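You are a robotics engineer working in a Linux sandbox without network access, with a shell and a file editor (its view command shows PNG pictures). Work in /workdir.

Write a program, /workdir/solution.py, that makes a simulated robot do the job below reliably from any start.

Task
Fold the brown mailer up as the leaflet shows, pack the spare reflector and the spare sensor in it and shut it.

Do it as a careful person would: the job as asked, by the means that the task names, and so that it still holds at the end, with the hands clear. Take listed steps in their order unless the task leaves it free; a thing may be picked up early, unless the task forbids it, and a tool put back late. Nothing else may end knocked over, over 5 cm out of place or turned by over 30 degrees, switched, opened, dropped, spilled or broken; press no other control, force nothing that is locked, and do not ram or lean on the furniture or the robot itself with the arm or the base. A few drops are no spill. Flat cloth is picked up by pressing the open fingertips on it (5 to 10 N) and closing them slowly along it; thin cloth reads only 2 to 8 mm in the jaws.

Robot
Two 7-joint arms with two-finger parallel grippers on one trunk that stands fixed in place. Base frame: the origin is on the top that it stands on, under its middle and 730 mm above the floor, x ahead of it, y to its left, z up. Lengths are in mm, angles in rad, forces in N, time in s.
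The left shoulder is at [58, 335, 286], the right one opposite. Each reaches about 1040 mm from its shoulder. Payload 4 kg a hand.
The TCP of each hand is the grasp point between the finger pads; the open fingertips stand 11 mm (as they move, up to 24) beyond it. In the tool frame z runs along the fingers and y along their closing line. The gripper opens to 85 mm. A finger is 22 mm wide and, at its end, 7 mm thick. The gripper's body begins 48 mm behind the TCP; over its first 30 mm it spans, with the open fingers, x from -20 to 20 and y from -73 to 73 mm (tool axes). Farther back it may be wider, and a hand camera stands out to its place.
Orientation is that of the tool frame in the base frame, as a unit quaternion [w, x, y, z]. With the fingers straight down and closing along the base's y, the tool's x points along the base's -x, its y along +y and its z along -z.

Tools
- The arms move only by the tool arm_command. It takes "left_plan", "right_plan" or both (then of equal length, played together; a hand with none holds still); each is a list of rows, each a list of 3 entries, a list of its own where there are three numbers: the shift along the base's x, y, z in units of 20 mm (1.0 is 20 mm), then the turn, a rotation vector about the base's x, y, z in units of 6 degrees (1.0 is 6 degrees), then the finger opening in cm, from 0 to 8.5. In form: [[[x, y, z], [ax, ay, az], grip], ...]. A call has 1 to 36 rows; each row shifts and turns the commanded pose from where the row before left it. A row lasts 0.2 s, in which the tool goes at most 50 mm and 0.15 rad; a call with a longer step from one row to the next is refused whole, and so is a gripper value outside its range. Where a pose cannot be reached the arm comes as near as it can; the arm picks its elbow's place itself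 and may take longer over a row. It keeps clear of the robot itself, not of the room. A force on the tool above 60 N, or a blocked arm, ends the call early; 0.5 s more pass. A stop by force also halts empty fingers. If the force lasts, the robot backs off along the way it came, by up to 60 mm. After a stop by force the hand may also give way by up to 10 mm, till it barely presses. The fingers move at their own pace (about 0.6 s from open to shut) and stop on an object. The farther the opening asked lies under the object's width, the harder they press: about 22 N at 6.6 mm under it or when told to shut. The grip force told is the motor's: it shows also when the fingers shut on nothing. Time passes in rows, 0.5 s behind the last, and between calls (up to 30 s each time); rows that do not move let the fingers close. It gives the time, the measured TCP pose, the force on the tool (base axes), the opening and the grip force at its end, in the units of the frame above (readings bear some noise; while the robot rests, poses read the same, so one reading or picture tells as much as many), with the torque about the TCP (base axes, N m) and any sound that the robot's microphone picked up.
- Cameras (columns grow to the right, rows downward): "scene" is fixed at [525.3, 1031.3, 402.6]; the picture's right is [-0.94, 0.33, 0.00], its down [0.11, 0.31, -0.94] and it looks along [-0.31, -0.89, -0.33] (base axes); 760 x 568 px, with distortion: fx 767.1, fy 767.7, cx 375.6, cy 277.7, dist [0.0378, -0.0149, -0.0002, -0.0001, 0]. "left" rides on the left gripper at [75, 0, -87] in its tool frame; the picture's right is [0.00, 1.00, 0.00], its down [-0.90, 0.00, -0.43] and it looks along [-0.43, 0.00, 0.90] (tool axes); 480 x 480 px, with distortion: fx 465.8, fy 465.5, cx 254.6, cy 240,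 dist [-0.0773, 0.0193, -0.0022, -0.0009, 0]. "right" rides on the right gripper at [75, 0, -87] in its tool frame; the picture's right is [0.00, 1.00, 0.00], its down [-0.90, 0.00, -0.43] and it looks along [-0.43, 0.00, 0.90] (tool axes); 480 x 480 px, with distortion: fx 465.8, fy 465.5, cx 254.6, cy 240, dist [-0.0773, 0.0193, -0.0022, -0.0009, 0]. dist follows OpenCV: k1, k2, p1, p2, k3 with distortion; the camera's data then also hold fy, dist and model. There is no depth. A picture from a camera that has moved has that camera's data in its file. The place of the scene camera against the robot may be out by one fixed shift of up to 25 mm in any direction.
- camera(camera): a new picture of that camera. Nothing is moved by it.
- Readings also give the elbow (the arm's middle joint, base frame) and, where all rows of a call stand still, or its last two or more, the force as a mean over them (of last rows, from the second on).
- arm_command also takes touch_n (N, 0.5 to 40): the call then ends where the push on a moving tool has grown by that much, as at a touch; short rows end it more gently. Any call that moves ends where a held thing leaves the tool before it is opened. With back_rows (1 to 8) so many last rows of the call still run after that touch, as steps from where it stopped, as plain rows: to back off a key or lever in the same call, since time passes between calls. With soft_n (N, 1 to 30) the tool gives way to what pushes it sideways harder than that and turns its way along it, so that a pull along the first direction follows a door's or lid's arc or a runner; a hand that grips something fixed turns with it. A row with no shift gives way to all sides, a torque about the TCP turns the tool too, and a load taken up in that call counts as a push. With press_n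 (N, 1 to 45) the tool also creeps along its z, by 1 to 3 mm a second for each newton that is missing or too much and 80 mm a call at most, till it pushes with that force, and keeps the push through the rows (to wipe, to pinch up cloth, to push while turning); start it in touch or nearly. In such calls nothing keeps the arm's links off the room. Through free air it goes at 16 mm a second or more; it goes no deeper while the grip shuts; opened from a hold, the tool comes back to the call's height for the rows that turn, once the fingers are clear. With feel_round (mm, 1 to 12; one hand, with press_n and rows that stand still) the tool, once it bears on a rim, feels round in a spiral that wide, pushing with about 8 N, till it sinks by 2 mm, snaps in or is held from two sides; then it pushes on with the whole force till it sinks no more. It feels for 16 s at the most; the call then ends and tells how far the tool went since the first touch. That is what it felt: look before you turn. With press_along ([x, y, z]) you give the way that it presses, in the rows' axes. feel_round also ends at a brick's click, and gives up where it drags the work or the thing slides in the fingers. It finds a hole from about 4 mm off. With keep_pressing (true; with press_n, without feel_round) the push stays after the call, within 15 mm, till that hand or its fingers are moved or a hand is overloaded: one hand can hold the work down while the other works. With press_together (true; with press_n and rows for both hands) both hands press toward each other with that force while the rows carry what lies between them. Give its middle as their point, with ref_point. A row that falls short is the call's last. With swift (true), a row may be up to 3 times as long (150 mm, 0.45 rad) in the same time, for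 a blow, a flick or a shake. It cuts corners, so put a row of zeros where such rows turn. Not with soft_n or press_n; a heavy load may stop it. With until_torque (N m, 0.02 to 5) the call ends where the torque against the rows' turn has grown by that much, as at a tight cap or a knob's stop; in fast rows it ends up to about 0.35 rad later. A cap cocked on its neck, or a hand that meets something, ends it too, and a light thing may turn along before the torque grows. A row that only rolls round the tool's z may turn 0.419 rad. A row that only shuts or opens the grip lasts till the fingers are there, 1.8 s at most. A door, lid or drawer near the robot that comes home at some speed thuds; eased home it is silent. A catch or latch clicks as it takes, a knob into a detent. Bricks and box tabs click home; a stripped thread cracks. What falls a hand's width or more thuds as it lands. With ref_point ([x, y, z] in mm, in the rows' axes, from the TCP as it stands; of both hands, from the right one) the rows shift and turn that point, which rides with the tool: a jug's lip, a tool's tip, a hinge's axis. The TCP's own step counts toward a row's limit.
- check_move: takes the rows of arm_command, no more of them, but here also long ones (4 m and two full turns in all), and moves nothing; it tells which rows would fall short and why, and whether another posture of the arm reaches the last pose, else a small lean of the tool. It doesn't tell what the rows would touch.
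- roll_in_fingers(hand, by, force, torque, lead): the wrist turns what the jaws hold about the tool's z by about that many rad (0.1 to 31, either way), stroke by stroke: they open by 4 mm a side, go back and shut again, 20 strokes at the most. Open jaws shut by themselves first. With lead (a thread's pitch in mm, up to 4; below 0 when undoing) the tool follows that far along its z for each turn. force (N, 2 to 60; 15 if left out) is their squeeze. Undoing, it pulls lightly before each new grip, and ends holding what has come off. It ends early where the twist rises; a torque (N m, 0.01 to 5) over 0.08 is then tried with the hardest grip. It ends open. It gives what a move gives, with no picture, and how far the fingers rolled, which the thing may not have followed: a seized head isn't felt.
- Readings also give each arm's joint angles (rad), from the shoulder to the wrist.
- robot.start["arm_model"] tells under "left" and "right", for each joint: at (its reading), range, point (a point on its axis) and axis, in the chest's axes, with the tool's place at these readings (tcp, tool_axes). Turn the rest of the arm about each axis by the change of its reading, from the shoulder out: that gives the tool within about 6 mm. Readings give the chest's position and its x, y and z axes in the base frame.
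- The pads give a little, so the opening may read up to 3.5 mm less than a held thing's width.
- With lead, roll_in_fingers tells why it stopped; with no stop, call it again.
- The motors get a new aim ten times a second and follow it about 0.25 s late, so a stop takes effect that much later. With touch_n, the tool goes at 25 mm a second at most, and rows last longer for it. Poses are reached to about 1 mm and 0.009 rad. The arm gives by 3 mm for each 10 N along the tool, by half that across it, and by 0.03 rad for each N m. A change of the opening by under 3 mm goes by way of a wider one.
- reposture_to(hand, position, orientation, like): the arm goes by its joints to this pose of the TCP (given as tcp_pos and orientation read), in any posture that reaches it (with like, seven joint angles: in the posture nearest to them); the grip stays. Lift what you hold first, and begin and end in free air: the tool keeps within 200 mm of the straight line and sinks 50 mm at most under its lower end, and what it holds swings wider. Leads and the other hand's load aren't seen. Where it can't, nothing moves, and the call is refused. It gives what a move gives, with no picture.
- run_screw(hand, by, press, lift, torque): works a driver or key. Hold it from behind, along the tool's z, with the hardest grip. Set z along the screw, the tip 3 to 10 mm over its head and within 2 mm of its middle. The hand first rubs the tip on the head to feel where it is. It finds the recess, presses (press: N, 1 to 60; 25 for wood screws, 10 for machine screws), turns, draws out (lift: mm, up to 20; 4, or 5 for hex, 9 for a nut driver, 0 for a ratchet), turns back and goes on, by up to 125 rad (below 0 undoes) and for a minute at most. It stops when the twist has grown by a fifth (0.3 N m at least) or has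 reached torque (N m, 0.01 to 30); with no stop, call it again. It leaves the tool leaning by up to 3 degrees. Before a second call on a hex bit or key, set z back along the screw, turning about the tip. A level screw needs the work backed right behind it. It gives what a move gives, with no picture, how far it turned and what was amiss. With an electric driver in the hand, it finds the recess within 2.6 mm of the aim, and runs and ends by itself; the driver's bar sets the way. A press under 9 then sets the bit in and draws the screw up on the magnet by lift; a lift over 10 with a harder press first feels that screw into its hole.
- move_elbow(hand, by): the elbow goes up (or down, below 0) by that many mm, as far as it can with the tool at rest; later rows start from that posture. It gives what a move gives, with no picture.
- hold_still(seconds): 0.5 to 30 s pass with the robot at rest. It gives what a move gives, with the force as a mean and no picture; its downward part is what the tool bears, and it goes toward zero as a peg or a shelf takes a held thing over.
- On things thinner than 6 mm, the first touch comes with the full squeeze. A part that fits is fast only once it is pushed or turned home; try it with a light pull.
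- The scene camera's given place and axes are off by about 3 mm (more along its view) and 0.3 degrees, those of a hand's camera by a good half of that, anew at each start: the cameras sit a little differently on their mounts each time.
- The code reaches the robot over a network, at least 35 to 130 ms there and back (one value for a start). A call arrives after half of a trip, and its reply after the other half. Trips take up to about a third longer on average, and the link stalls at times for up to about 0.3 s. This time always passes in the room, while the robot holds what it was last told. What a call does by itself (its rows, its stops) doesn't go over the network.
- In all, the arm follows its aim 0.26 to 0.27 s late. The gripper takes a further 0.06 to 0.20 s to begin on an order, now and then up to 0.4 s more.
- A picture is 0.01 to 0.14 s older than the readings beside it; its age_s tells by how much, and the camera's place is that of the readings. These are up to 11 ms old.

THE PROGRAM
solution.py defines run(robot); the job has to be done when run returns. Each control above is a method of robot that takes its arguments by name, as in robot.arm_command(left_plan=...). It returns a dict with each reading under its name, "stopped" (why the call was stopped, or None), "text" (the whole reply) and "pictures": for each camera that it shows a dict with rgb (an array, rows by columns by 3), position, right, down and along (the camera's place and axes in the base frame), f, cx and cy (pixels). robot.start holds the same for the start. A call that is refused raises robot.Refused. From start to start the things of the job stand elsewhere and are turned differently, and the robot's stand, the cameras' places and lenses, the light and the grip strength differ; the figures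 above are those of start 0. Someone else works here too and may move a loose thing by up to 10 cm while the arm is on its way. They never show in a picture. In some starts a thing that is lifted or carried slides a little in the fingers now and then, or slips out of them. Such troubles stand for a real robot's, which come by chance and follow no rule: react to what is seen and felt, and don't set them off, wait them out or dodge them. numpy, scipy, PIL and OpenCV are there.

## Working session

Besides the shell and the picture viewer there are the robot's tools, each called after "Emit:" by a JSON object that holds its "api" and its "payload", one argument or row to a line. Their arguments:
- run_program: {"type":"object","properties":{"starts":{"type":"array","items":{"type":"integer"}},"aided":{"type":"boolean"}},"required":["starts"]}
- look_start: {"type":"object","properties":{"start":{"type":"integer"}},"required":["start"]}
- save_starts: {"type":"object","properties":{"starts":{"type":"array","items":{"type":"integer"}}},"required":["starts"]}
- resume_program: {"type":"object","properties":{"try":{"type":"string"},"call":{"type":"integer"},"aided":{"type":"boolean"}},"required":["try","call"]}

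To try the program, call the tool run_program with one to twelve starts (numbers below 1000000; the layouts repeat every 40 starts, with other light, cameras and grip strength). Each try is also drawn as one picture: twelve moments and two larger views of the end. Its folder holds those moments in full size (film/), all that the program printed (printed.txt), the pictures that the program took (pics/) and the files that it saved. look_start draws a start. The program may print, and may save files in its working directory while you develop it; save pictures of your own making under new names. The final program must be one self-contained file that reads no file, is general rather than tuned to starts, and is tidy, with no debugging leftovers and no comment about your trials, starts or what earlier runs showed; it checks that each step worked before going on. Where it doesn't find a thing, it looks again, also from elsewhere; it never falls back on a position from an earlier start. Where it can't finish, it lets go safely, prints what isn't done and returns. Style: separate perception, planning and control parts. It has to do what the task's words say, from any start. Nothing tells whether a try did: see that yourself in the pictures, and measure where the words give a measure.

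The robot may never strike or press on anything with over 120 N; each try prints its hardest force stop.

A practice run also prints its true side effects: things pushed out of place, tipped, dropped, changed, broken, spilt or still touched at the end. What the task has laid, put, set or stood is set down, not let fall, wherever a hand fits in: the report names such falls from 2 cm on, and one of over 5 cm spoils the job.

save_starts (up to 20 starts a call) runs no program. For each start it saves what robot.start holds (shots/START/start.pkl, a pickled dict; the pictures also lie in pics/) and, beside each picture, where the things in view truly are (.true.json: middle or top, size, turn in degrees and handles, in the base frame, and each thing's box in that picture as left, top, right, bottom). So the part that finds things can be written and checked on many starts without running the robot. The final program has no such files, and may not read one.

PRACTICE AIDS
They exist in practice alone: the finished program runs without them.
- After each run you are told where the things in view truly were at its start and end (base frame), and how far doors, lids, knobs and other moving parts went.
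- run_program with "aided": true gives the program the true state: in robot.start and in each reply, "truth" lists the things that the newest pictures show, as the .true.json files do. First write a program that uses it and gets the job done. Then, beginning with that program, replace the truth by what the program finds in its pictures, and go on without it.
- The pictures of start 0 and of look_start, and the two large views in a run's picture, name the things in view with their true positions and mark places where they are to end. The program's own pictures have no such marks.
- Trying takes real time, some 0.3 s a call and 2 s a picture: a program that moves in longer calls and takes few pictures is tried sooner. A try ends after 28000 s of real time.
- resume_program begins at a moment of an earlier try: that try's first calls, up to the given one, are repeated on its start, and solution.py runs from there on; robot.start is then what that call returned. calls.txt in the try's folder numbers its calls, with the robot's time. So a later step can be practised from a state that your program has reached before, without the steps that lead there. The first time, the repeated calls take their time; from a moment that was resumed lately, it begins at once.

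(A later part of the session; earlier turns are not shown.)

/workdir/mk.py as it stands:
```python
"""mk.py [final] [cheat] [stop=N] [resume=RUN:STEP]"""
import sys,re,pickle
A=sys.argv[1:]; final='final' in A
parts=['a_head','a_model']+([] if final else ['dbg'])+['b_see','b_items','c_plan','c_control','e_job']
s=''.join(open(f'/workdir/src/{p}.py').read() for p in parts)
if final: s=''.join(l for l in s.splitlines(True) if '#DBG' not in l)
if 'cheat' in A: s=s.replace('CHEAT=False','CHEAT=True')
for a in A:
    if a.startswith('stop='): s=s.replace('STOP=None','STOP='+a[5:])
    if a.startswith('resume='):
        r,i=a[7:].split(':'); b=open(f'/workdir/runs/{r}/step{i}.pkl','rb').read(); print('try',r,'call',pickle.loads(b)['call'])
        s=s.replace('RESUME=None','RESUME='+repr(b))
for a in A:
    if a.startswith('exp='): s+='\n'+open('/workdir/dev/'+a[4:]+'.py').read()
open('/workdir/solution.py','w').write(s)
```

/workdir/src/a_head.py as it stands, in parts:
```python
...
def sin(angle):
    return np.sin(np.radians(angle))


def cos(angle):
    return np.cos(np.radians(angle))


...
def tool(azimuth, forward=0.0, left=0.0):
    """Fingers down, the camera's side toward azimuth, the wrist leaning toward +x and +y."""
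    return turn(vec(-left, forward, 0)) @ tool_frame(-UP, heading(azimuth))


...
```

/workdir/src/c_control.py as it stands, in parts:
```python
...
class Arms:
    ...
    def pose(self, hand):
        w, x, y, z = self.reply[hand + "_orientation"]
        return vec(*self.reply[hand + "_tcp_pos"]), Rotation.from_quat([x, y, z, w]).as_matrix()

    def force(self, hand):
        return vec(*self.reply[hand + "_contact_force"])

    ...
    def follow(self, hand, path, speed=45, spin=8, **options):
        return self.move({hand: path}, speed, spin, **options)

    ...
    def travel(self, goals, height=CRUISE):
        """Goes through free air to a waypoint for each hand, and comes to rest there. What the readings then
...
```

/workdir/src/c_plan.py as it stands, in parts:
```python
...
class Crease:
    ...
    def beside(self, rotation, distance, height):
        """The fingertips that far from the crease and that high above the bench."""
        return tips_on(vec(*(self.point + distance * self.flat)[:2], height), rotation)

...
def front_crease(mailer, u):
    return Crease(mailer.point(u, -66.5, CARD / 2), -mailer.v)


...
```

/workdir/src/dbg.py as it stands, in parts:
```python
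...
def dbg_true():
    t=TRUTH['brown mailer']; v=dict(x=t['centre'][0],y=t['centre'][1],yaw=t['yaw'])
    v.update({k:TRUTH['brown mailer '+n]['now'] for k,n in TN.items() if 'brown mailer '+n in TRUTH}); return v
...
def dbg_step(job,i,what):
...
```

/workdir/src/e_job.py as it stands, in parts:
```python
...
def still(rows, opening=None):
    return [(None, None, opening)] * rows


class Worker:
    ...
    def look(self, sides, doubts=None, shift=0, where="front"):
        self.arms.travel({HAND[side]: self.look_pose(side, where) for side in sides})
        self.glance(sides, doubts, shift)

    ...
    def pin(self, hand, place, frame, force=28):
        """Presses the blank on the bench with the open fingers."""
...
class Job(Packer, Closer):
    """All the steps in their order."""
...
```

Emit:
{"api": "run_program", "payload": {
  "starts": [0,1,4,23,17],
  "aided": true
}}

```text
start 0: the program ran to its end; ended at 253 s after 89 calls; force stops 0; side effects: none; picture: runs/052_start0/film.png
truly, at the start (base frame, mm): brown mailer middle [258.0, 75.0, 2.0], turned 58.0 degrees; spare reflector middle [244.0, 467.0, 9.0], turned -116.0 degrees; brown mailer inside top [254.0, 77.0, 3.0], turned 58.0 degrees; spare sensor middle [95.0, -134.0, 11.0], turned -32.0 degrees; brown mailer front wall middle [340.0, 22.0, 2.0], turned to 0.0 degrees (shut 90.0, open 0.0); brown mailer right front ear middle [412.0, 137.0, 2.0], turned to -0.0 degrees (shut 90.0, open 0.0); brown mailer right outer wall middle [333.0, 193.0, 2.0], turned to 0.0 degrees (shut 90.0, open 0.0); brown mailer left front ear middle [267.0, -91.0, 2.0], turned to -0.0 degrees (shut 90.0, open 0.0); brown mailer right wall top middle [352.0, 222.0, 2.0], turned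 to 0.0 degrees (shut 90.0, open 0.0); brown mailer left outer wall middle [183.0, -43.0, 2.0], turned to 0.0 degrees (shut 90.0, open 0.0); brown mailer right inner wall middle [370.0, 251.0, 2.0], turned to 0.0 degrees (shut 90.0, open 0.0); brown mailer back wall middle [175.0, 128.0, 2.0], turned to -0.0 degrees (shut 90.0, open 0.0); brown mailer left wall top middle [164.0, -73.0, 2.0], turned to 0.0 degrees (shut 90.0, open 0.0); brown mailer right back ear middle [249.0, 240.0, 2.0], turned to 0.0 degrees (shut 90.0, open 0.0); brown mailer left inner wall middle [145.0, -102.0, 2.0], turned to 0.0 degrees (shut 90.0, open 0.0); brown mailer left back ear middle [104.0, 13.0, 2.0], turned to 0.0 degrees (shut 90.0, open 0.0)
truly, at the end (base frame, mm): brown mailer middle [275.0, 2.0, 2.0], turned 89.0 degrees; spare reflector middle [244.0, 467.0, 9.0], turned -116.0 degrees; brown mailer inside top [271.0, 2.0, 3.0], turned 89.0 degrees; spare sensor middle [306.0, 343.0, 11.0], turned -177.0 degrees; brown mailer right front ear middle [367.0, 128.0, 29.0], turned to -39.1 degrees (shut 90.0, open 0.0); brown mailer left front ear middle [361.0, -128.0, 29.0], turned to -39.1 degrees (shut 90.0, open 0.0); brown mailer right outer wall middle [278.0, 142.0, 2.0], turned to 0.1 degrees (shut 90.0, open 0.0); brown mailer left outer wall middle [271.0, -138.0, 2.0], turned to 0.2 degrees (shut 90.0, open 0.0); brown mailer front wall middle [345.0, 0.0, 33.0], turned to 82.4 degrees (shut 90.0, open 0.0); brown mailer right wall top middle [279.0, 177.0, 2.0], turned to 0.0 degrees (shut 90.0, open 0.0); brown mailer left wall top middle [270.0, -173.0, 2.0], turned to -0.0 degrees (shut 90.0, open 0.0); brown mailer right inner wall middle [280.0, 211.0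, 2.0], turned to 0.0 degrees (shut 90.0, open 0.0); brown mailer left inner wall middle [269.0, -207.0, 2.0], turned to -0.0 degrees (shut 90.0, open 0.0); brown mailer right back ear middle [182.0, 139.0, 2.0], turned to 0.0 degrees (shut 90.0, open 0.0); brown mailer left back ear middle [175.0, -130.0, 2.0], turned to 0.1 degrees (shut 90.0, open 0.0); brown mailer back wall middle [177.0, 5.0, 2.0], turned to 0.1 degrees (shut 90.0, open 0.0)
truly, parts that move: brown mailer front wall turns from 90 (shut) to 0 (open) degrees: 0 at the start, 0 to 162 on the way, 82.4 at the end; brown mailer right front ear turns from 90 (shut) to 0 (open) degrees: -0 at the start, -78.9 to -0 on the way, -39.1 at the end; brown mailer right outer wall turns from 90 (shut) to 0 (open) degrees: 0 at the start, 0 to 0.8 on the way, 0.1 at the end; brown mailer left front ear turns from 90 (shut) to 0 (open) degrees: -0 at the start, -78.9 to -0 on the way, -39.1 at the end; brown mailer right wall top turns from 90 (shut) to 0 (open) degrees: 0 at the start, 0 to 0 on the way, 0 at the end; brown mailer left outer wall turns from 90 (shut) to 0 (open) degrees: 0 at the start, 0 to 0.2 on the way, 0.2 at the end; brown mailer right inner wall turns from 90 (shut) to 0 (open) degrees: 0 at the start, 0 to 0.1 on the way, 0 at the end; brown mailer back wall turns from 90 (shut) to 0 (open) degrees: -0 at the start, -0 to 0.1 on the way, 0.1 at the end
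fold front wall: the front wall did not rise
fold front wall: the front wall did not rise
Done: the mailer is folded, packed and shut.

start 1: the program ran to its end; ended at 212 s after 77 calls; force stops 0; side effects: none; picture: runs/052_start1/film.png
truly, at the start (base frame, mm): brown mailer middle [258.0, -129.0, 2.0], turned 106.0 degrees; spare reflector middle [48.0, 200.0, 9.0], turned -154.0 degrees; brown mailer inside top [254.0, -130.0, 3.0], turned 106.0 degrees; spare sensor middle [272.0, -446.0, 11.0], turned -43.0 degrees; brown mailer front wall middle [352.0, -103.0, 2.0], turned to 0.0 degrees (shut 90.0, open 0.0); brown mailer right front ear middle [315.0, 27.0, 2.0], turned to -0.0 degrees (shut 90.0, open 0.0); brown mailer left front ear middle [388.0, -233.0, 2.0], turned to -0.0 degrees (shut 90.0, open 0.0); brown mailer left inner wall middle [314.0, -330.0, 2.0], turned to 0.0 degrees (shut 90.0, open 0.0); brown mailer left wall top middle [305.0, -297.0, 2.0], turned to 0.0 degrees (shut 90.0, open 0.0); dustpan middle [420.0, -950.0, 399.0], turned -90.0 degrees; brown mailer left outer wall middle [296.0, -264.0, 2.0], turned to 0.0 degrees (shut 90.0, open 0.0); lid middle [280.0, -860.0, 22.0], turned -90.0 degrees; brown mailer right outer wall middle [220.0, 6.0, 2.0], turned to 0.0 degrees (shut 90.0, open 0.0)
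truly, at the end (base frame, mm): brown mailer middle [278.0, -2.0, 2.0], turned 90.0 degrees; spare reflector middle [338.0, -545.0, 9.0], turned 0.0 degrees; brown mailer inside top [274.0, -2.0, 3.0], turned 90.0 degrees; spare sensor middle [272.0, -446.0, 11.0], turned -43.0 degrees; brown mailer left front ear middle [367.0, -130.0, 29.0], turned to -38.6 degrees (shut 90.0, open 0.0); brown mailer right front ear middle [367.0, 126.0, 29.0], turned to -38.6 degrees (shut 90.0, open 0.0); brown mailer right outer wall middle [278.0, 138.0, 2.0], turned to 0.5 degrees (shut 90.0, open 0.0); brown mailer right wall top middle [278.0, 173.0, 2.0], turned to -0.1 degrees (shut 90.0, open 0.0); brown mailer left outer wall middle [278.0, -142.0, 2.0], turned to 0.3 degrees (shut 90.0, open 0.0); brown mailer left wall top middle [278.0, -177.0, 2.0], turned to -0.1 degrees (shut 90.0, open 0.0); brown mailer front wall middle [349.0, -2.0, 33.0], turned to 82.3 degrees (shut 90.0, open 0.0); brown mailer right inner wall middle [278.0, 207.0, 2.0], turned to -0.1 degrees (shut 90.0, open 0.0); brown mailer left inner wall middle [278.0, -211.0, 2.0], turned to -0.1 degrees (shut 90.0, open 0.0); brown mailer right back ear middle [182.0, 133.0, 2.0], turned to 0.2 degrees (shut 90.0, open 0.0); brown mailer left back ear middle [182.0, -137.0, 2.0], turned to 0.4 degrees (shut 90.0, open 0.0); brown mailer back wall middle [180.0, -2.0, 2.0], turned to 0.0 degrees (shut 90.0, open 0.0)
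truly, parts that move: brown mailer front wall turns from 90 (shut) to 0 (open) degrees: 0 at the start, 0 to 161.7 on the way, 82.3 at the end; brown mailer right front ear turns from 90 (shut) to 0 (open) degrees: -0 at the start, -78.8 to -0 on the way, -38.6 at the end; brown mailer left front ear turns from 90 (shut) to 0 (open) degrees: -0 at the start, -78.8 to -0 on the way, -38.6 at the end; brown mailer left inner wall turns from 90 (shut) to 0 (open) degrees: 0 at the start, -0.1 to 0 on the way, -0.1 at the end; brown mailer left wall top turns from 90 (shut) to 0 (open) degrees: 0 at the start, -0.1 to 0 on the way, -0.1 at the end; brown mailer left outer wall turns from 90 (shut) to 0 (open) degrees: 0 at the start, 0 to 0.8 on the way, 0.3 at the end; brown mailer right outer wall turns from 90 (shut) to 0 (open) degrees: 0 at the start, 0 to 0.5 on the way, 0.5 at the end; brown mailer left back ear turns from 90 (shut) to 0 (open) degrees: 0 at the start, 0 to 0.5 on the way, 0.4 at the end
fold front wall: the right hand missed the front wall
Done: the mailer is folded, packed and shut.

start 4: the program ran to its end; ended at 184 s after 71 calls; force stops 0; side effects: none; picture: runs/052_start4/film.png
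truly, at the start (base frame, mm): brown mailer middle [202.0, 122.0, 2.0], turned 54.0 degrees; spare reflector middle [192.0, 409.0, 9.0], turned 178.0 degrees; brown mailer inside top [199.0, 125.0, 3.0], turned 54.0 degrees; spare sensor middle [98.0, -193.0, 11.0], turned -145.0 degrees; brown mailer front wall middle [281.0, 65.0, 2.0], turned to 0.0 degrees (shut 90.0, open 0.0); brown mailer right front ear middle [360.0, 175.0, 2.0], turned to -0.0 degrees (shut 90.0, open 0.0); brown mailer left front ear middle [201.0, -44.0, 2.0], turned to -0.0 degrees (shut 90.0, open 0.0); brown mailer right outer wall middle [285.0, 236.0, 2.0], turned to 0.0 degrees (shut 90.0, open 0.0); brown mailer right wall top middle [305.0, 264.0, 2.0], turned to 0.0 degrees (shut 90.0, open 0.0); brown mailer right inner wall middle [325.0, 292.0, 2.0], turned to 0.0 degrees (shut 90.0, open 0.0); brown mailer left outer wall middle [120.0, 9.0, 2.0], turned to 0.0 degrees (shut 90.0, open 0.0); brown mailer left wall top middle [100.0, -19.0, 2.0], turned to 0.0 degrees (shut 90.0, open 0.0); brown mailer back wall middle [123.0, 180.0, 2.0], turned to -0.0 degrees (shut 90.0, open 0.0); brown mailer right back ear middle [203.0, 288.0, 2.0], turned to 0.0 degrees (shut 90.0, open 0.0); brown mailer left inner wall middle [79.0, -47.0, 2.0], turned to 0.0 degrees (shut 90.0, open 0.0); brown mailer left back ear middle [45.0, 70.0, 2.0], turned to 0.0 degrees (shut 90.0, open 0.0)
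truly, at the end (base frame, mm): brown mailer middle [277.0, 1.0, 2.0], turned 89.0 degrees; spare reflector middle [192.0, 409.0, 9.0], turned 178.0 degrees; brown mailer inside top [273.0, 1.0, 3.0], turned 89.0 degrees; spare sensor middle [258.0, -320.0, 11.0], turned 180.0 degrees; brown mailer right front ear middle [366.0, 128.0, 31.0], turned to -39.0 degrees (shut 90.0, open 0.0); brown mailer left front ear middle [363.0, -128.0, 31.0], turned to -39.0 degrees (shut 90.0, open 0.0); brown mailer right outer wall middle [279.0, 141.0, 2.0], turned to 0.2 degrees (shut 90.0, open 0.0); brown mailer left outer wall middle [276.0, -139.0, 2.0], turned to 0.3 degrees (shut 90.0, open 0.0); brown mailer right wall top middle [280.0, 176.0, 2.0], turned to -0.0 degrees (shut 90.0, open 0.0); brown mailer left wall top middle [275.0, -174.0, 2.0], turned to -0.0 degrees (shut 90.0, open 0.0); brown mailer front wall middle [346.0, 0.0, 33.0], turned to 86.7 degrees (shut 90.0, open 0.0); brown mailer right inner wall middle [280.0, 210.0, 2.0], turned to -0.0 degrees (shut 90.0, open 0.0); brown mailer left inner wall middle [275.0, -208.0, 2.0], turned to -0.0 degrees (shut 90.0, open 0.0); brown mailer right back ear middle [182.0, 137.0, 2.0], turned to 0.3 degrees (shut 90.0, open 0.0); brown mailer left back ear middle [179.0, -133.0, 2.0], turned to 0.1 degrees (shut 90.0, open 0.0); brown mailer back wall middle [179.0, 2.0, 2.0], turned to 0.0 degrees (shut 90.0, open 0.0)
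truly, parts that move: brown mailer front wall turns from 90 (shut) to 0 (open) degrees: 0 at the start, 0 to 162.1 on the way, 86.7 at the end; brown mailer right front ear turns from 90 (shut) to 0 (open) degrees: -0 at the start, -78.8 to 0.2 on the way, -39 at the end; brown mailer left front ear turns from 90 (shut) to 0 (open) degrees: -0 at the start, -78.8 to -0 on the way, -39 at the end; brown mailer right outer wall turns from 90 (shut) to 0 (open) degrees: 0 at the start, 0 to 0.4 on the way, 0.2 at the end; brown mailer right wall top turns from 90 (shut) to 0 (open) degrees: 0 at the start, 0 to 0 on the way, -0 at the end; brown mailer right inner wall turns from 90 (shut) to 0 (open) degrees: 0 at the start, 0 to 0 on the way, -0 at the end; brown mailer left outer wall turns from 90 (shut) to 0 (open) degrees: 0 at the start, 0 to 0.4 on the way, 0.3 at the end; brown mailer left wall top turns from 90 (shut) to 0 (open) degrees: 0 at the start, 0 to 0 on the way, -0 at the end
fold front wall: the front wall did not rise
Done: the mailer is folded, packed and shut.

start 23: the program ran to its end; ended at 210 s after 80 calls; force stops 0; side effects: none; picture: runs/052_start23/film.png
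truly, at the start (base frame, mm): brown mailer middle [198.0, 89.0, 2.0], turned 58.0 degrees; spare reflector middle [164.0, 402.0, 9.0], turned 45.0 degrees; brown mailer inside top [195.0, 91.0, 3.0], turned 58.0 degrees; spare sensor middle [44.0, -241.0, 11.0], turned 2.0 degrees; brown mailer front wall middle [281.0, 37.0, 2.0], turned to 0.0 degrees (shut 90.0, open 0.0); brown mailer right front ear middle [352.0, 152.0, 2.0], turned to -0.0 degrees (shut 90.0, open 0.0); brown mailer right outer wall middle [273.0, 207.0, 2.0], turned to 0.0 degrees (shut 90.0, open 0.0); brown mailer right inner wall middle [309.0, 266.0, 2.0], turned to 0.0 degrees (shut 90.0, open 0.0); brown mailer right wall top middle [291.0, 237.0, 2.0], turned to 0.0 degrees (shut 90.0, open 0.0); brown mailer left front ear middle [209.0, -77.0, 2.0], turned to -0.0 degrees (shut 90.0, open 0.0); brown mailer left outer wall middle [124.0, -30.0, 2.0], turned to 0.0 degrees (shut 90.0, open 0.0); brown mailer right back ear middle [188.0, 254.0, 2.0], turned to 0.0 degrees (shut 90.0, open 0.0); brown mailer back wall middle [115.0, 141.0, 2.0], turned to -0.0 degrees (shut 90.0, open 0.0); brown mailer left wall top middle [106.0, -60.0, 2.0], turned to 0.0 degrees (shut 90.0, open 0.0); brown mailer left inner wall middle [87.0, -89.0, 2.0], turned to 0.0 degrees (shut 90.0, open 0.0)
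truly, at the end (base frame, mm): brown mailer middle [279.0, 1.0, 2.0], turned 90.0 degrees; spare reflector middle [164.0, 402.0, 9.0], turned 45.0 degrees; brown mailer inside top [275.0, 1.0, 3.0], turned 90.0 degrees; spare sensor middle [256.0, -320.0, 11.0], turned -2.0 degrees; brown mailer right front ear middle [366.0, 129.0, 31.0], turned to -38.8 degrees (shut 90.0, open 0.0); brown mailer left front ear middle [365.0, -128.0, 31.0], turned to -38.8 degrees (shut 90.0, open 0.0); brown mailer left outer wall middle [278.0, -139.0, 2.0], turned to 0.3 degrees (shut 90.0, open 0.0); brown mailer right outer wall middle [279.0, 141.0, 2.0], turned to 0.2 degrees (shut 90.0, open 0.0); brown mailer left wall top middle [278.0, -174.0, 2.0], turned to -0.0 degrees (shut 90.0, open 0.0); brown mailer right wall top middle [279.0, 176.0, 2.0], turned to -0.0 degrees (shut 90.0, open 0.0); brown mailer front wall middle [347.0, 1.0, 33.0], turned to 86.7 degrees (shut 90.0, open 0.0); brown mailer left inner wall middle [278.0, -208.0, 2.0], turned to -0.0 degrees (shut 90.0, open 0.0); brown mailer right inner wall middle [279.0, 210.0, 2.0], turned to -0.0 degrees (shut 90.0, open 0.0); brown mailer left back ear middle [181.0, -134.0, 2.0], turned to 0.1 degrees (shut 90.0, open 0.0); brown mailer right back ear middle [182.0, 136.0, 2.0], turned to 0.1 degrees (shut 90.0, open 0.0); brown mailer back wall middle [181.0, 1.0, 2.0], turned to 0.0 degrees (shut 90.0, open 0.0)
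truly, parts that move: brown mailer front wall turns from 90 (shut) to 0 (open) degrees: 0 at the start, 0 to 161.7 on the way, 86.7 at the end; brown mailer right front ear turns from 90 (shut) to 0 (open) degrees: -0 at the start, -78.8 to -0 on the way, -38.8 at the end; brown mailer right outer wall turns from 90 (shut) to 0 (open) degrees: 0 at the start, 0 to 0.3 on the way, 0.2 at the end; brown mailer right inner wall turns from 90 (shut) to 0 (open) degrees: 0 at the start, 0 to 0 on the way, -0 at the end; brown mailer right wall top turns from 90 (shut) to 0 (open) degrees: 0 at the start, 0 to 0 on the way, -0 at the end; brown mailer left front ear turns from 90 (shut) to 0 (open) degrees: -0 at the start, -78.8 to -0 on the way, -38.8 at the end; brown mailer left outer wall turns from 90 (shut) to 0 (open) degrees: 0 at the start, 0 to 0.3 on the way, 0.3 at the end; brown mailer right back ear turns from 90 (shut) to 0 (open) degrees: 0 at the start, 0 to 0.1 on the way, 0.1 at the end
clear away: the sensor is not where it was set down
fold front wall: the front wall did not rise
Done: the mailer is folded, packed and shut.

start 17: the program ran to its end; ended at 150 s after 60 calls; force stops 0; side effects: none; picture: runs/052_start17/film.png
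truly, at the start (base frame, mm): brown mailer middle [240.0, 227.0, 2.0], turned 111.0 degrees; spare reflector middle [316.0, 578.0, 9.0], turned 54.0 degrees; brown mailer inside top [236.0, 226.0, 3.0], turned 111.0 degrees; spare sensor middle [75.0, -145.0, 11.0], turned 36.0 degrees; brown mailer left inner wall middle [316.0, 32.0, 2.0], turned to 0.0 degrees (shut 90.0, open 0.0); brown mailer left wall top middle [303.0, 64.0, 2.0], turned to 0.0 degrees (shut 90.0, open 0.0); brown mailer left outer wall middle [291.0, 96.0, 2.0], turned to 0.0 degrees (shut 90.0, open 0.0); brown mailer left front ear middle [379.0, 136.0, 2.0], turned to -0.0 degrees (shut 90.0, open 0.0); brown mailer left back ear middle [199.0, 66.0, 2.0], turned to 0.0 degrees (shut 90.0, open 0.0); rusty roller middle [185.0, 984.0, 28.0], turned 90.0 degrees; brown mailer front wall middle [331.0, 262.0, 2.0], turned to 0.0 degrees (shut 90.0, open 0.0); roller cradle middle [185.0, 1020.0, 10.0], turned 90.0 degrees; brown mailer left lid wing middle [101.0, 44.0, 2.0], turned to 0.0 degrees (shut 90.0, open 0.0); brown mailer back wall middle [149.0, 191.0, 2.0], turned to -0.0 degrees (shut 90.0, open 0.0); brown mailer lid middle [59.0, 157.0, 2.0], turned to -0.0 degrees (shut 90.0, open 0.0)
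truly, at the end (base frame, mm): brown mailer middle [279.0, 1.0, 2.0], turned 90.0 degrees; spare reflector middle [316.0, 578.0, 9.0], turned 54.0 degrees; brown mailer inside top [275.0, 1.0, 3.0], turned 90.0 degrees; spare sensor middle [270.0, -319.0, 11.0], turned 0.0 degrees; brown mailer right front ear middle [366.0, 130.0, 31.0], turned to -39.0 degrees (shut 90.0, open 0.0); brown mailer left front ear middle [366.0, -127.0, 31.0], turned to -39.0 degrees (shut 90.0, open 0.0); brown mailer right outer wall middle [279.0, 141.0, 2.0], turned to 0.1 degrees (shut 90.0, open 0.0); brown mailer left outer wall middle [279.0, -139.0, 2.0], turned to 0.2 degrees (shut 90.0, open 0.0); brown mailer right wall top middle [279.0, 176.0, 2.0], turned to -0.0 degrees (shut 90.0, open 0.0); brown mailer front wall middle [348.0, 1.0, 33.0], turned to 86.6 degrees (shut 90.0, open 0.0); brown mailer left wall top middle [279.0, -173.0, 2.0], turned to -0.0 degrees (shut 90.0, open 0.0); brown mailer right inner wall middle [279.0, 211.0, 2.0], turned to -0.0 degrees (shut 90.0, open 0.0); brown mailer left inner wall middle [279.0, -208.0, 2.0], turned to -0.0 degrees (shut 90.0, open 0.0); brown mailer right back ear middle [183.0, 136.0, 2.0], turned to 0.1 degrees (shut 90.0, open 0.0); brown mailer left back ear middle [182.0, -133.0, 2.0], turned to 0.1 degrees (shut 90.0, open 0.0); brown mailer back wall middle [181.0, 2.0, 2.0], turned to 0.1 degrees (shut 90.0, open 0.0)
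truly, parts that move: brown mailer left inner wall turns from 90 (shut) to 0 (open) degrees: 0 at the start, 0 to 0 on the way, -0 at the end; brown mailer left wall top turns from 90 (shut) to 0 (open) degrees: 0 at the start, 0 to 0 on the way, -0 at the end; brown mailer left outer wall turns from 90 (shut) to 0 (open) degrees: 0 at the start, 0 to 0.2 on the way, 0.2 at the end; brown mailer left front ear turns from 90 (shut) to 0 (open) degrees: -0 at the start, -78.8 to -0 on the way, -39 at the end; brown mailer left back ear turns from 90 (shut) to 0 (open) degrees: 0 at the start, 0 to 0.1 on the way, 0.1 at the end; brown mailer front wall turns from 90 (shut) to 0 (open) degrees: 0 at the start, 0 to 162 on the way, 86.6 at the end; brown mailer left lid wing turns from 90 (shut) to 0 (open) degrees: 0 at the start, 0 to 0.1 on the way, 0.1 at the end; brown mailer back wall turns from 90 (shut) to 0 (open) degrees: -0 at the start, -0 to 0.1 on the way, 0.1 at the end
Done: the mailer is folded, packed and shut.
```

```bash
cd /workdir && for s in 0 1 4 23 17; do echo "== $s"; grep -E "handle|pin:|raise_edge|FAILED|fetch_blank|ease_back" runs/052_start$s/log.txt | cut -c1-200 | head -42; done
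```

```text
== 0
handle 1 40 -90 0 (-40, 35, 3.0) (180, 0)
#25 fetch_blank:1371 l 411,154,249 g85 r 208,60,194 g85 | 
#26 pin:1124 r 208,60,23 g85 | 
#27 pin:1125 r 208,60,13 e0,1,10 F-1,-4,23 g86 | 
#28 pin:1129 r 208,61,13 e0,1,18 F-2,-8,43 g86 | 
SEEN#29 fetch_blank:1374 mis=0.003 260.2,75.8,57.6 
#30 raise_edge:1346 l 403,31,29 g0 sw78 | 
#31 raise_edge:1347 l 393,39,24 e8,-5,3 F9,-5,2 g0 sw71 | 
#32 raise_edge:1348 l 374,50,64 g0 sw70 | y=79 F=4 
#33 raise_edge:1350 l 410,27,26 g0 sw73 | 
#34 raise_edge:1352 l 359,58,68 g0 sw74 | 
#35 ease_back:1355 l 402,32,29 g0 sw74 | 
#36 fetch_blank:1379 l 412,156,250 g85 | 
SEEN#37 fetch_blank:1379 mis=0.002 259.0,78.1,58.3 F=6
FAILED fold_front_wall the front wall did not rise
handle 1 40 -90 0 (-40, 35, 3.0) (180, 0)
#43 fetch_blank:1371 l 410,159,250 g85 r 208,63,194 g85 | 
#44 pin:1124 r 208,62,22 g85 | 
#45 pin:1125 r 209,63,13 e1,1,10 F-2,-5,24 g86 | 
#46 pin:1129 r 209,63,13 e1,1,17 F-1,-8,40 g86 | 
SEEN#47 fetch_blank:1374 mis=0.002 259.4,77.4,58.4 
#48 raise_edge:1346 l 402,37,31 g0 sw75 | 
#49 raise_edge:1347 l 395,43,25 e10,-4,4 F16,-3,1 g0 sw69 | x=255 y=81 
#50 raise_edge:1348 l 374,54,64 g0 sw73 | yaw=60 F=7 
#51 raise_edge:1350 l 410,31,26 g0 sw76 | 
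#52 raise_edge:1352 l 358,62,69 g0 sw76 | 
#53 ease_back:1355 l 400,36,29 g0 sw71 | 
#54 fetch_blank:1379 l 411,160,251 g85 | 
SEEN#55 fetch_blank:1379 mis=0.002 256.4,81.1,59.7 F=18 OFF F:18/7
FAILED fold_front_wall the front wall did not rise
handle 1 40 -90 0 (-40, 35, 3.0) (180, 0)
#61 fetch_blank:1371 l 404,167,251 g85 r 205,62,193 g85 | 
#62 pin:1124 r 206,61,22 e1,-3,0 g85 | 
#63 pin:1125 r 206,63,13 e0,-1,10 F-2,-5,23 g86 | 
#64 pin:1129 r 206,63,13 e0,-1,18 F-1,-9,40 g86 | 
SEEN#65 fetch_blank:1374 mis=0.002 256.4,80.6,59.6 
#66 raise_edge:1346 l 400,41,29 g0 sw70 | 
#67 raise_edge:1347 l 395,49,26 e12,-4,4 F16,-5,2 g0 sw66 | x=253 y=84 
#68 raise_edge:1348 l 376,58,65 e5,-2,2 F7,-1,1 g0 sw73 | F=49 
#69 raise_edge:1350 l 408,37,27 g0 sw72 | F=20 
#70 raise_edge:1352 l 362,64,75 e6,-4,7 F8,-4,10 g0 sw68 | F=65 
#71 ease_back:1355 l 400,43,29 g0 sw72 | F=30 
== 1
handle -1 -40 90 0 (40, 35, 3.0) (-180, 0)
#27 fetch_blank:1371 r 381,-250,250 g85 l 213,-97,194 e0,3,0 g85 sw56 | 
#28 pin:1124 l 212,-100,22 g85 sw58 | 
#29 pin:1125 l 213,-101,13 e0,-1,10 F-3,4,21 g86 sw55 | 
#30 pin:1129 l 214,-101,13 e1,-1,19 F-3,10,40 g86 sw56 | 
SEEN#31 fetch_blank:1374 mis=0.001 258.0,-129.1,105.6 
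#32 raise_edge:1346 r 407,-129,30 g0 sw50 | 
#33 raise_edge:1347 r 397,-133,24 e10,2,3 F14,0,2 g0 sw45 | 
#34 raise_edge:1348 r 374,-138,64 g0 sw49 | F=6 
#35 raise_edge:1350 r 416,-126,27 g0 sw52 | 
#36 raise_edge:1352 r 366,-140,77 e8,3,9 F11,2,15 g0 sw49 | y=-131 F=65 
#37 ease_back:1355 r 405,-129,29 g0 sw55 | F=26 
#38 fetch_blank:1379 r 380,-251,251 g85 | 
SEEN#39 fetch_blank:1379 mis=0.001 256.8,-131.0,104.9 F=30
#40 fetch_blank:1382 r 375,-142,81 g61 sw77 | 
#41 fetch_blank:1383 r 371,-144,73 e19,3,13 F24,1,25 g0 sw68 | x=254 yaw=104 F=52 
FAILED fold_front_wall the right hand missed the front wall
handle -1 -40 90 0 (40, 35, 3.0) (-180, 0)
#49 fetch_blank:1371 r 364,-260,248 e-3,-1,-2 g85 l 205,-98,193 e-1,4,-1 g85 sw57 | 
#50 pin:1124 l 206,-102,21 g85 sw60 | 
#51 pin:1125 l 206,-103,13 e0,-1,10 F0,5,23 g86 sw59 | 
#52 pin:1129 l 206,-103,13 e0,-1,18 F-1,9,40 g86 sw61 | 
SEEN#53 fetch_blank:1374 mis=0.002 249.7,-133.0,103.1 
#54 raise_edge:1346 r 396,-140,29 g0 sw58 | 
#55 raise_edge:1347 r 389,-143,26 e11,1,5 F16,1,8 g0 sw55 | F=32 
#56 raise_edge:1348 r 366,-148,62 F3,2,-2 g0 sw58 | F=62 
#57 raise_edge:1350 r 406,-139,26 g0 sw52 | F=31 
#58 raise_edge:1352 r 348,-152,68 F4,0,-2 g0 sw51 | F=79 
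#59 ease_back:1355 r 397,-140,29 g0 sw57 | F=38 
#60 fetch_blank:1379 r 366,-260,250 g85 | 
SEEN#61 fetch_blank:1379 mis=0.002 248.9,-134.1,102.8 F=37
#62 fetch_blank:1382 r 365,-148,79 g60 sw83 | 
#63 fetch_blank:1383 r 345,-154,61 F3,0,1 g3 sw80 | F=69 
#64 fetch_blank:1385 l 239,121,159 g85 | x=248 
#65 fetch_blank:1386 r 368,-42,61 g3 sw81 | x=279 y=-1 yaw=90 
#66 pin:1124 l 226,15,23 g85 | 
#67 pin:1125 l 228,14,15 e0,-1,10 F-1,4,26 g85 | 
== 4
handle 1 70 -90 0 (-10, 35, 3.0) (180, 0)
#25 fetch_blank:1371 l 356,195,249 e-3,2,-1 g85 r 168,134,193 g85 sw58 | 
#26 pin:1124 r 169,135,22 g85 sw56 | 
#27 pin:1125 r 168,135,13 e1,1,10 F0,-6,21 g86 sw56 | 
#28 pin:1129 r 168,135,13 e1,1,20 F0,-11,41 g86 sw55 | 
SEEN#29 fetch_blank:1374 mis=0.004 201.9,122.2,54.1 
#30 raise_edge:1346 l 359,98,31 e0,3,2 g0 | 
#31 raise_edge:1347 l 350,103,24 e8,-4,3 F12,-4,3 g0 | y=124 
#32 raise_edge:1348 l 330,115,64 g0 | x=200 y=127 yaw=56 F=2 
#33 raise_edge:1350 l 365,90,26 g0 | 
#34 raise_edge:1352 l 316,125,67 g0 | 
#35 ease_back:1355 l 357,94,28 g0 | 
#36 fetch_blank:1379 l 358,194,250 g85 | 
SEEN#37 fetch_blank:1379 mis=0.004 199.3,126.8,55.6 F=6
FAILED fold_front_wall the front wall did not rise
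handle 1 40 -90 0 (-40, 35, 3.0) (180, 0)
#43 fetch_blank:1371 l 352,202,248 g85 r 148,112,193 g85 sw53 | 
#44 pin:1124 r 149,113,24 g85 sw52 | 
#45 pin:1125 r 148,113,13 e1,1,10 F1,-5,22 g86 sw51 | 
#46 pin:1129 r 148,114,13 e2,1,19 F1,-11,40 g86 sw49 | 
SEEN#47 fetch_blank:1374 mis=0.004 199.6,126.2,55.6 
#48 raise_edge:1346 l 342,76,32 e2,-2,3 g0 | 
#49 raise_edge:1347 l 332,86,24 e9,-4,3 F12,-4,3 g0 | x=198 
#50 raise_edge:1348 l 316,98,64 e4,1,0 F8,1,0 g0 | x=196 y=130 F=43 
#51 raise_edge:1350 l 347,74,27 g0 | F=17 
#52 raise_edge:1352 l 298,107,70 F4,-2,2 g0 | F=74 
#53 ease_back:1355 l 338,80,28 g0 | F=35 
#54 fetch_blank:1379 l 354,203,250 g85 | 
SEEN#55 fetch_blank:1379 mis=0.007 196.3,129.7,56.4 F=34
#56 fetch_blank:1382 l 307,102,80 e-3,0,0 g60 sw50 | 
#57 fetch_blank:1383 l 292,114,60 F2,-1,3 g3 sw56 | F=69 
#58 fetch_blank:1385 r 242,-123,160 e2,-3,0 g85 sw50 | 
#59 fetch_blank:1386 l 368,40,60 F0,1,4 g4 | x=277 y=1 yaw=89 
#60 pin:1124 r 227,-15,24 g85 | 
#61 pin:1125 r 227,-14,15 e-1,1,10 F-3,-3,26 g86 | 
== 23
FAILED clear_away the sensor is not where it was set down
handle 1 40 -90 0 (-40, 35, 3.0) (180, 0)
#34 fetch_blank:1371 l 350,170,250 g85 sw-104 r 147,73,194 g85 | 
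#35 pin:1124 r 147,72,23 g85 | 
#36 pin:1125 r 147,73,13 e0,0,10 F0,-6,23 g86 | 
#37 pin:1129 r 148,73,13 e0,0,18 F1,-8,40 g86 | 
SEEN#38 fetch_blank:1374 mis=0.002 198.2,88.0,58.0 
#39 raise_edge:1346 l 342,47,30 g0 sw-63 | 
#40 raise_edge:1347 l 332,54,24 e8,-3,3 F10,-4,4 g0 sw-53 | y=91 
#41 raise_edge:1348 l 312,64,63 g0 sw-57 | x=195 F=3 
#42 raise_edge:1350 l 348,42,26 g0 sw-57 | 
#43 raise_edge:1352 l 297,74,69 g0 sw-59 | 
#44 ease_back:1355 l 340,47,28 g0 sw-58 | 
#45 fetch_blank:1379 l 349,171,251 g85 sw-105 | 
SEEN#46 fetch_blank:1379 mis=0.002 195.7,91.6,59.3 F=6
FAILED fold_front_wall the front wall did not rise
handle 1 40 -90 0 (-40, 35, 3.0) (180, 0)
#52 fetch_blank:1371 l 345,176,250 g85 sw-104 r 144,76,194 g85 | 
#53 pin:1124 r 144,75,23 g85 | 
#54 pin:1125 r 145,76,13 e0,1,10 F0,-4,24 g85 | 
#55 pin:1129 r 145,76,13 e0,1,18 F0,-9,41 g86 | 
SEEN#56 fetch_blank:1374 mis=0.002 195.8,91.4,59.4 
#57 raise_edge:1346 l 339,53,29 g0 sw-64 | 
#58 raise_edge:1347 l 330,60,24 e9,-3,3 F12,-5,2 g0 sw-58 | y=94 yaw=60 
#59 raise_edge:1348 l 315,71,64 e5,1,1 F7,0,0 g0 sw-63 | x=193 F=44 
#60 raise_edge:1350 l 347,49,26 g0 sw-60 | F=18 
#61 raise_edge:1352 l 297,78,70 F5,-2,2 g0 sw-59 | F=74 
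#62 ease_back:1355 l 338,54,28 g0 sw-64 | F=35 
#63 fetch_blank:1379 l 345,178,250 g85 sw-108 | 
SEEN#64 fetch_blank:1379 mis=0.006 193.9,93.9,60.3 F=34
#65 fetch_blank:1382 l 309,74,81 g60 sw-74 | 
#66 fetch_blank:1383 l 290,85,60 g3 sw-73 | F=70 
#67 fetch_blank:1385 r 239,-121,161 g85 | 
#68 fetch_blank:1386 l 368,40,60 g3 sw-88 | x=279 y=1 yaw=90 
#69 pin:1124 r 227,-15,23 g85 | 
#70 pin:1125 r 228,-14,15 e0,1,10 F-3,-3,26 g85 | 
== 17
handle 1 40 -90 0 (-40, 35, 3.0) (180, 0)
#32 fetch_blank:1371 l 265,398,248 g85 r 222,176,194 g85 sw101 | 
#33 pin:1124 r 221,175,22 g85 sw104 | 
#34 pin:1125 r 222,177,13 e0,1,10 F-2,-5,17 g86 sw103 | 
#35 pin:1129 r 222,178,13 e0,3,21 F-4,-12,38 g86 sw103 | 
SEEN#36 fetch_blank:1374 mis=0.002 240.7,226.1,111.3 
#37 raise_edge:1346 l 359,316,32 e-1,1,3 g0 | 
#38 raise_edge:1347 l 351,312,24 e10,4,3 F12,10,6 g0 | 
#39 raise_edge:1348 l 336,307,64 e8,4,1 F9,7,3 g0 | F=40 
#40 raise_edge:1350 l 369,320,25 g0 | F=16 
#41 raise_edge:1352 l 315,298,68 e3,1,1 F5,2,4 g0 | F=76 
#42 ease_back:1355 l 360,316,28 g0 | F=35 
#43 fetch_blank:1379 l 266,397,250 g85 | 
SEEN#44 fetch_blank:1379 mis=0.002 240.4,226.9,111.5 F=36
#45 fetch_blank:1382 l 329,305,78 g60 EL279,374,642 | 
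#46 fetch_blank:1383 l 308,298,60 F0,3,0 g3 EL286,372,636 | F=69 
#47 fetch_blank:1385 r 240,-121,159 g85 sw52 | 
#48 fetch_blank:1386 l 368,41,60 g3 sw61 | x=279 y=1 yaw=90 
#49 pin:1124 r 228,-15,26 e0,0,3 g85 | 
#50 pin:1125 r 229,-14,15 e1,1,10 F-2,-3,27 g86 | 
```

```bash
cd /workdir && cat dev/x_edge.py; grep -v ITEM runs/050_start4/log.txt | cut -c1-160 | tail -70
```

```text
def run(robot):
    job = Job(robot); dbg_step(job, 0, ''); A = job.arms
    def rep(tag, hand):
        p = (A.pose(hand)[0] - job.mailer.origin) @ job.mailer.frame; F = A.force(hand) @ job.mailer.frame
        t = dbg_true(); T = vec(*A.reply[hand+'_wrist_torque']) @ job.mailer.frame
        print(tag, 'p', p, 'F', F, 'g%.1f' % A.opening(hand), 'x%.1f y%.1f yaw%.1f F%.1f' % (t['x'], t['y'], t['yaw'], t['front']))
    job.pin('right', (-40, 35, 3), (180, 0))
    job.look([1])
    for z, split in ((-2, 1), (-2, 2), (-4.5, 1), (-4.5, 2)):
        rotation, crease = job.mailer.tool(-90, 0), front_crease(job.mailer, 40)
        at = lambda d, z: crease.beside(rotation, d + 7, z)
        A.travel({'left': at(70, 5)}, 130); rep(f'z{z} above', 'left')
        if split == 2: A.follow('left', [at(70, z)] * 2, 4); rep(' down', 'left')
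        A.follow('left', [at(63 + d, z) for d in (7, 7, -11, -11, -11)], 4); rep(' in', 'left')
        A.follow('left', [at(63 * cos(10) - 11, 63 * sin(10) - 3)], 4); rep(' up', 'left')
        A.follow('left', [at(80, 10), at(80, 40)]); job.look([1], {'front': 0}, 10)
#22 pin:1119 r 150,112,21 g85 | x=202 y=122 yaw=54 
#23 pin:1120 r 150,111,13 e1,1,11 F1,-7,26 g86 | 
#24 run:1681 l 356,194,250 e-3,1,0 g85 | 
SEEN#25 run:1681 mis=0.004 201.9,122.2,54.1 
#26 run:1685 l 340,71,29 g0 | 
#27 run:1687 l 332,79,24 e5,-2,2 F8,-2,1 g0 | x=200 y=125 
#28 run:1688 l 330,81,32 e4,0,0 F8,-2,-2 g0 | F=8 
#29 run:1689 l 347,65,64 g0 | F=0 
#30 run:1689 l 359,196,250 g85 | 
SEEN#31 run:1689 mis=0.004 198.8,126.1,55.5 F=0
#32 run:1685 l 339,81,27 e-1,3,-2 g0 | 
#33 run:1686 l 339,79,24 F-1,2,5 g0 | 
#34 run:1687 l 331,85,24 e6,-3,2 F10,-3,1 g0 | x=198 y=128 yaw=56 
#35 run:1688 l 330,86,34 e6,-2,1 F10,-3,-1 g0 | F=9 
#36 run:1689 l 346,74,65 g0 | F=-0 
#37 run:1689 l 353,202,250 g85 | 
SEEN#38 run:1689 mis=0.004 197.3,127.7,56.2 F=0
#39 run:1685 l 340,81,30 g0 | 
#40 run:1687 l 331,87,24 e7,-4,4 F9,-6,6 g0 | 
#41 run:1688 l 330,89,33 e7,-2,0 F10,-3,-1 g0 | y=130 F=8 
#42 run:1689 l 346,75,64 g0 | F=0 
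#43 run:1689 l 352,206,250 g85 | 
SEEN#44 run:1689 mis=0.004 196.3,129.4,56.7 F=0
#45 run:1685 l 338,87,28 e-1,3,-1 g0 | 
#46 run:1686 l 338,85,24 e-1,1,4 F-3,2,12 g0 | 
#47 run:1687 l 330,89,24 e7,-5,4 F10,-6,5 g0 | 
#48 run:1688 l 329,92,33 e7,-2,1 F8,-4,0 g0 | x=196 F=8 
#49 run:1689 l 348,80,66 g0 | F=-0 
#50 run:1689 l 352,208,250 g85 | 
SEEN#51 run:1689 mis=0.003 195.8,131.1,57.6 F=0
```

```bash
cd /workdir && cat runs/048_start14/printed.txt | head -50; cat > dev/x_edge.py <<'EOF'
def run(robot):
    job = Job(robot); dbg_step(job, 0, ''); A = job.arms
    def rep(tag, hand='left'):
        p = (A.pose(hand)[0] - job.mailer.origin) @ job.mailer.frame; F = A.force(hand) @ job.mailer.frame
        t = dbg_true(); z = A.pose(hand)[1][:, 2] @ job.mailer.frame
        print(tag, 'p', p, 'F', F, 'lean%.1f' % np.degrees(z[1]), 'x%.1f y%.1f yaw%.1f F%.1f' % (t['x'], t['y'], t['yaw'], t['front']))
    job.pin('right', (-10, 35, 3), (180, 0), 42)
    job.look([1])
    for az, half, bite in ((0, 11, 9), (-90, 7, 12), (0, 11, 14)):
        rotation, crease = job.mailer.tool(az, 0), front_crease(job.mailer, 10)
        at = lambda d, z: crease.beside(rotation, d + half, z)
        A.travel({'left': at(70, 5)}, 130); rep(f'az{az} above')
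        A.follow('left', [at(63 + d, -2) for d in (7, 7, -bite)], 4); rep(' in')
        A.follow('left', [at(63 * cos(10) - bite, 63 * sin(10) - 2)], 4); rep(' up')
        for i in range(3):
            A.follow('left', still(8)); rep('  hold')
        if bite == 14:
            for a in (14, 18, 22, 26, 30, 36):
                A.follow('left', [at(63 * cos(a) - bite, 63 * sin(a) - 2)], 4); rep(f' up {a}')
        A.follow('left', [at(80, 10), at(80, 40)]); job.look([1], {'front': 0}, 10)
EOF
python3 mk.py cheat resume=052_start4:3 exp=x_edge
```

```text
start [ 1.1  0.  -1.2] [0.5 0.4 0.6]
[-3.7 -2.1 27.5]
pressed [ 0.4 -0.3  0.4] [0.6 0.  0.4]
[-3.8  0.  21.6]
pressed [-0.2 -0.2 -0.4] [0.2 0.1 0.2]
pressed, other moves [ 0.1  0.5 -0. ] [0.5 0.3 0.3]
pressed, other moves [-0.8  0.3 -0.5] [0.3 0.4 0.5]
free, other moves [-0.5  0.3 -0.5] [0.4 0.2 0.2]
free, other moves [ 0.5  0.4 -0.9] [0.3 0.1 0.3]
fast ends [ 1.6 -0.8 -1.9] [0.2 0.1 0.3]
fast ends [-0.  -0.  -1.5] [0.3 0.4 0.5]
grip, pictures [ 0.   0.3 -0.2] [0.2 0.1 0.5]
grip, pictures [ 0.1 -0.5 -0. ] [0.2 0.2 0.3]
[-0.2 -9.3 17.7]
dragged [ 1.1  1.  -1.2] [0.1 0.1 0.4]
[ 0.3 -9.  16.5]
dragged [ 0.8  0.2 -0.1] [0.1 0.1 0.5]
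try 052_start4 call 21
```

Emit:
{"api": "resume_program", "payload": {
  "try": "052_start4",
  "call": 21,
  "aided": true
}}

```text
start 4: the program ran to its end; ended at 125 s after 38 calls; force stops 0; side effects: mailer is still touched; picture: runs/053_start4/film.png
truly, at the start (base frame, mm): brown mailer middle [202.0, 122.0, 2.0], turned 54.0 degrees; spare reflector middle [192.0, 409.0, 9.0], turned 178.0 degrees; brown mailer inside top [199.0, 125.0, 3.0], turned 54.0 degrees; spare sensor middle [98.0, -193.0, 11.0], turned -145.0 degrees; brown mailer front wall middle [281.0, 65.0, 2.0], turned to 0.0 degrees (shut 90.0, open 0.0); brown mailer right front ear middle [360.0, 175.0, 2.0], turned to -0.0 degrees (shut 90.0, open 0.0); brown mailer left front ear middle [201.0, -44.0, 2.0], turned to -0.0 degrees (shut 90.0, open 0.0); brown mailer right outer wall middle [285.0, 236.0, 2.0], turned to 0.0 degrees (shut 90.0, open 0.0); brown mailer right wall top middle [305.0, 264.0, 2.0], turned to 0.0 degrees (shut 90.0, open 0.0); brown mailer right inner wall middle [325.0, 292.0, 2.0], turned to 0.0 degrees (shut 90.0, open 0.0); brown mailer left outer wall middle [120.0, 9.0, 2.0], turned to 0.0 degrees (shut 90.0, open 0.0); brown mailer left wall top middle [100.0, -19.0, 2.0], turned to 0.0 degrees (shut 90.0, open 0.0); brown mailer back wall middle [123.0, 180.0, 2.0], turned to -0.0 degrees (shut 90.0, open 0.0); brown mailer right back ear middle [203.0, 288.0, 2.0], turned to 0.0 degrees (shut 90.0, open 0.0); brown mailer left inner wall middle [79.0, -47.0, 2.0], turned to 0.0 degrees (shut 90.0, open 0.0); brown mailer left back ear middle [45.0, 70.0, 2.0], turned to 0.0 degrees (shut 90.0, open 0.0)
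truly, at the end (base frame, mm): brown mailer middle [197.0, 129.0, 2.0], turned 55.0 degrees; spare reflector middle [192.0, 409.0, 9.0], turned 178.0 degrees; brown mailer inside top [194.0, 131.0, 3.0], turned 55.0 degrees; spare sensor middle [258.0, -320.0, 11.0], turned 179.0 degrees; brown mailer back wall middle [117.0, 186.0, 2.0], turned to 0.0 degrees (shut 90.0, open 0.0); brown mailer front wall middle [276.0, 73.0, 10.0], turned to 14.9 degrees (shut 90.0, open 0.0); brown mailer left outer wall middle [116.0, 15.0, 2.0], turned to 0.5 degrees (shut 90.0, open 0.0); brown mailer left back ear middle [40.0, 75.0, 2.0], turned to 0.0 degrees (shut 90.0, open 0.0); brown mailer right outer wall middle [279.0, 243.0, 2.0], turned to 0.1 degrees (shut 90.0, open 0.0); brown mailer right back ear middle [197.0, 295.0, 2.0], turned to 0.1 degrees (shut 90.0, open 0.0); brown mailer lid middle [39.0, 242.0, 2.0], turned to -0.0 degrees (shut 90.0, open 0.0); brown mailer left wall top middle [96.0, -14.0, 2.0], turned to -0.0 degrees (shut 90.0, open 0.0); brown mailer left front ear middle [197.0, -37.0, 9.0], turned to 0.0 degrees (shut 90.0, open 0.0); brown mailer right wall top middle [299.0, 271.0, 2.0], turned to -0.0 degrees (shut 90.0, open 0.0); brown mailer right front ear middle [354.0, 183.0, 9.0], turned to 0.1 degrees (shut 90.0, open 0.0); brown mailer left lid wing middle [-32.0, 144.0, 2.0], turned to 0.0 degrees (shut 90.0, open 0.0)
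truly, parts that move: brown mailer front wall turns from 90 (shut) to 0 (open) degrees: 0 at the start, 0 to 38.1 on the way, 14.9 at the end; brown mailer right front ear turns from 90 (shut) to 0 (open) degrees: -0 at the start, -0 to 0.1 on the way, 0.1 at the end; brown mailer left front ear turns from 90 (shut) to 0 (open) degrees: -0 at the start, -0 to -0 on the way, 0 at the end; brown mailer right outer wall turns from 90 (shut) to 0 (open) degrees: 0 at the start, 0 to 0.1 on the way, 0.1 at the end; brown mailer right wall top turns from 90 (shut) to 0 (open) degrees: 0 at the start, 0 to 0 on the way, -0 at the end; brown mailer right inner wall turns from 90 (shut) to 0 (open) degrees: 0 at the start, 0 to 0 on the way, 0 at the end; brown mailer left outer wall turns from 90 (shut) to 0 (open) degrees: 0 at the start, 0 to 0.6 on the way, 0.5 at the end; brown mailer left wall top turns from 90 (shut) to 0 (open) degrees: 0 at the start, 0 to 0 on the way, -0 at the end
az0 above p [   9.8 -144.8   27.7] F [-0.8 -1.3  0. ] lean0.2 x202.0 y123.0 yaw54.0 F-0.0
 in p [  10.1 -137.9   24.1] F [  2.  -10.6   0.9] lean-1.0 x201.0 y124.0 yaw54.0 F0.2
 up p [  10.2 -136.9   33.8] F [ 4.1 -9.8 -1. ] lean-0.9 x201.0 y125.0 yaw54.0 F9.0
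  hold p [  10.3 -136.8   33.9] F [  3.3 -10.1  -0.9] lean-0.9 x201.0 y125.0 yaw54.0 F9.0
  hold p [  10.2 -136.6   33.9] F [ 3.5 -9.3 -1. ] lean-0.9 x201.0 y125.0 yaw54.0 F9.0
  hold p [  10.1 -136.5   33.9] F [ 3.6 -9.9 -1.7] lean-0.8 x201.0 y125.0 yaw54.0 F9.0
az-90 above p [   9.4 -142.8   30.4] F [ 0.4 -0.4  0.4] lean0.2 x201.0 y125.0 yaw54.0 F0.0
 in p [   9.6 -132.3   24.3] F [  3.7 -13.9   0.3] lean-1.2 x200.0 y126.0 yaw54.0 F0.3
 up p [  10.  -131.1   34.3] F [  1.9 -12.9  -0.3] lean-1.1 x200.0 y126.0 yaw54.0 F9.5
  hold p [   9.9 -131.    34.3] F [  1.8 -12.8  -0.8] lean-1.1 x199.0 y126.0 yaw54.0 F9.5
  hold p [   9.9 -130.9   34.4] F [  2.6 -12.9   0.1] lean-1.1 x199.0 y126.0 yaw54.0 F9.5
  hold p [   9.9 -130.9   34.4] F [  2.5 -12.2  -0.9] lean-1.1 x199.0 y126.0 yaw54.0 F9.5
az0 above p [   8.7 -148.5   30.4] F [0.5 0.2 0.7] lean0.3 x199.0 y126.0 yaw54.0 F0.1
 in p [  11.4 -137.8   24.9] F [  3.  -15.6   0.5] lean-1.6 x198.0 y128.0 yaw55.0 F0.6
 up p [  11.9 -135.9   34.8] F [  2.5 -16.5  -0.8] lean-1.4 x198.0 y128.0 yaw55.0 F9.8
  hold p [  11.8 -135.7   34.9] F [  2.9 -15.9  -1. ] lean-1.4 x198.0 y128.0 yaw55.0 F9.8
  hold p [  11.8 -135.5   35. ] F [  3.2 -14.2  -1.2] lean-1.4 x198.0 y129.0 yaw55.0 F10.0
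  hold p [  11.8 -135.5   35. ] F [  2.3 -15.4  -0.6] lean-1.4 x198.0 y129.0 yaw55.0 F10.0
 up 14 p [  11.7 -134.6   39.8] F [  2.7 -15.6  -0.8] lean-1.6 x197.0 y129.0 yaw55.0 F14.3
 up 18 p [  11.6 -133.1   44.3] F [  4.9 -16.3  -0.8] lean-1.7 x197.0 y129.0 yaw55.0 F18.8
 up 22 p [  11.8 -131.7   48.4] F [  4.9 -14.1   0.6] lean-1.5 x197.0 y129.0 yaw55.0 F22.7
 up 26 p [  11.5 -130.    52.5] F [  3.7 -13.7   2.1] lean-1.4 x197.0 y129.0 yaw55.0 F26.8
 up 30 p [  11.6 -127.7   56.7] F [  2. -14.   3.] lean-1.3 x197.0 y129.0 yaw55.0 F30.9
 up 36 p [  11.5 -123.4   63.1] F [  3.3 -13.5   4.2] lean-1.3 x197.0 y129.0 yaw55.0 F38.1
```

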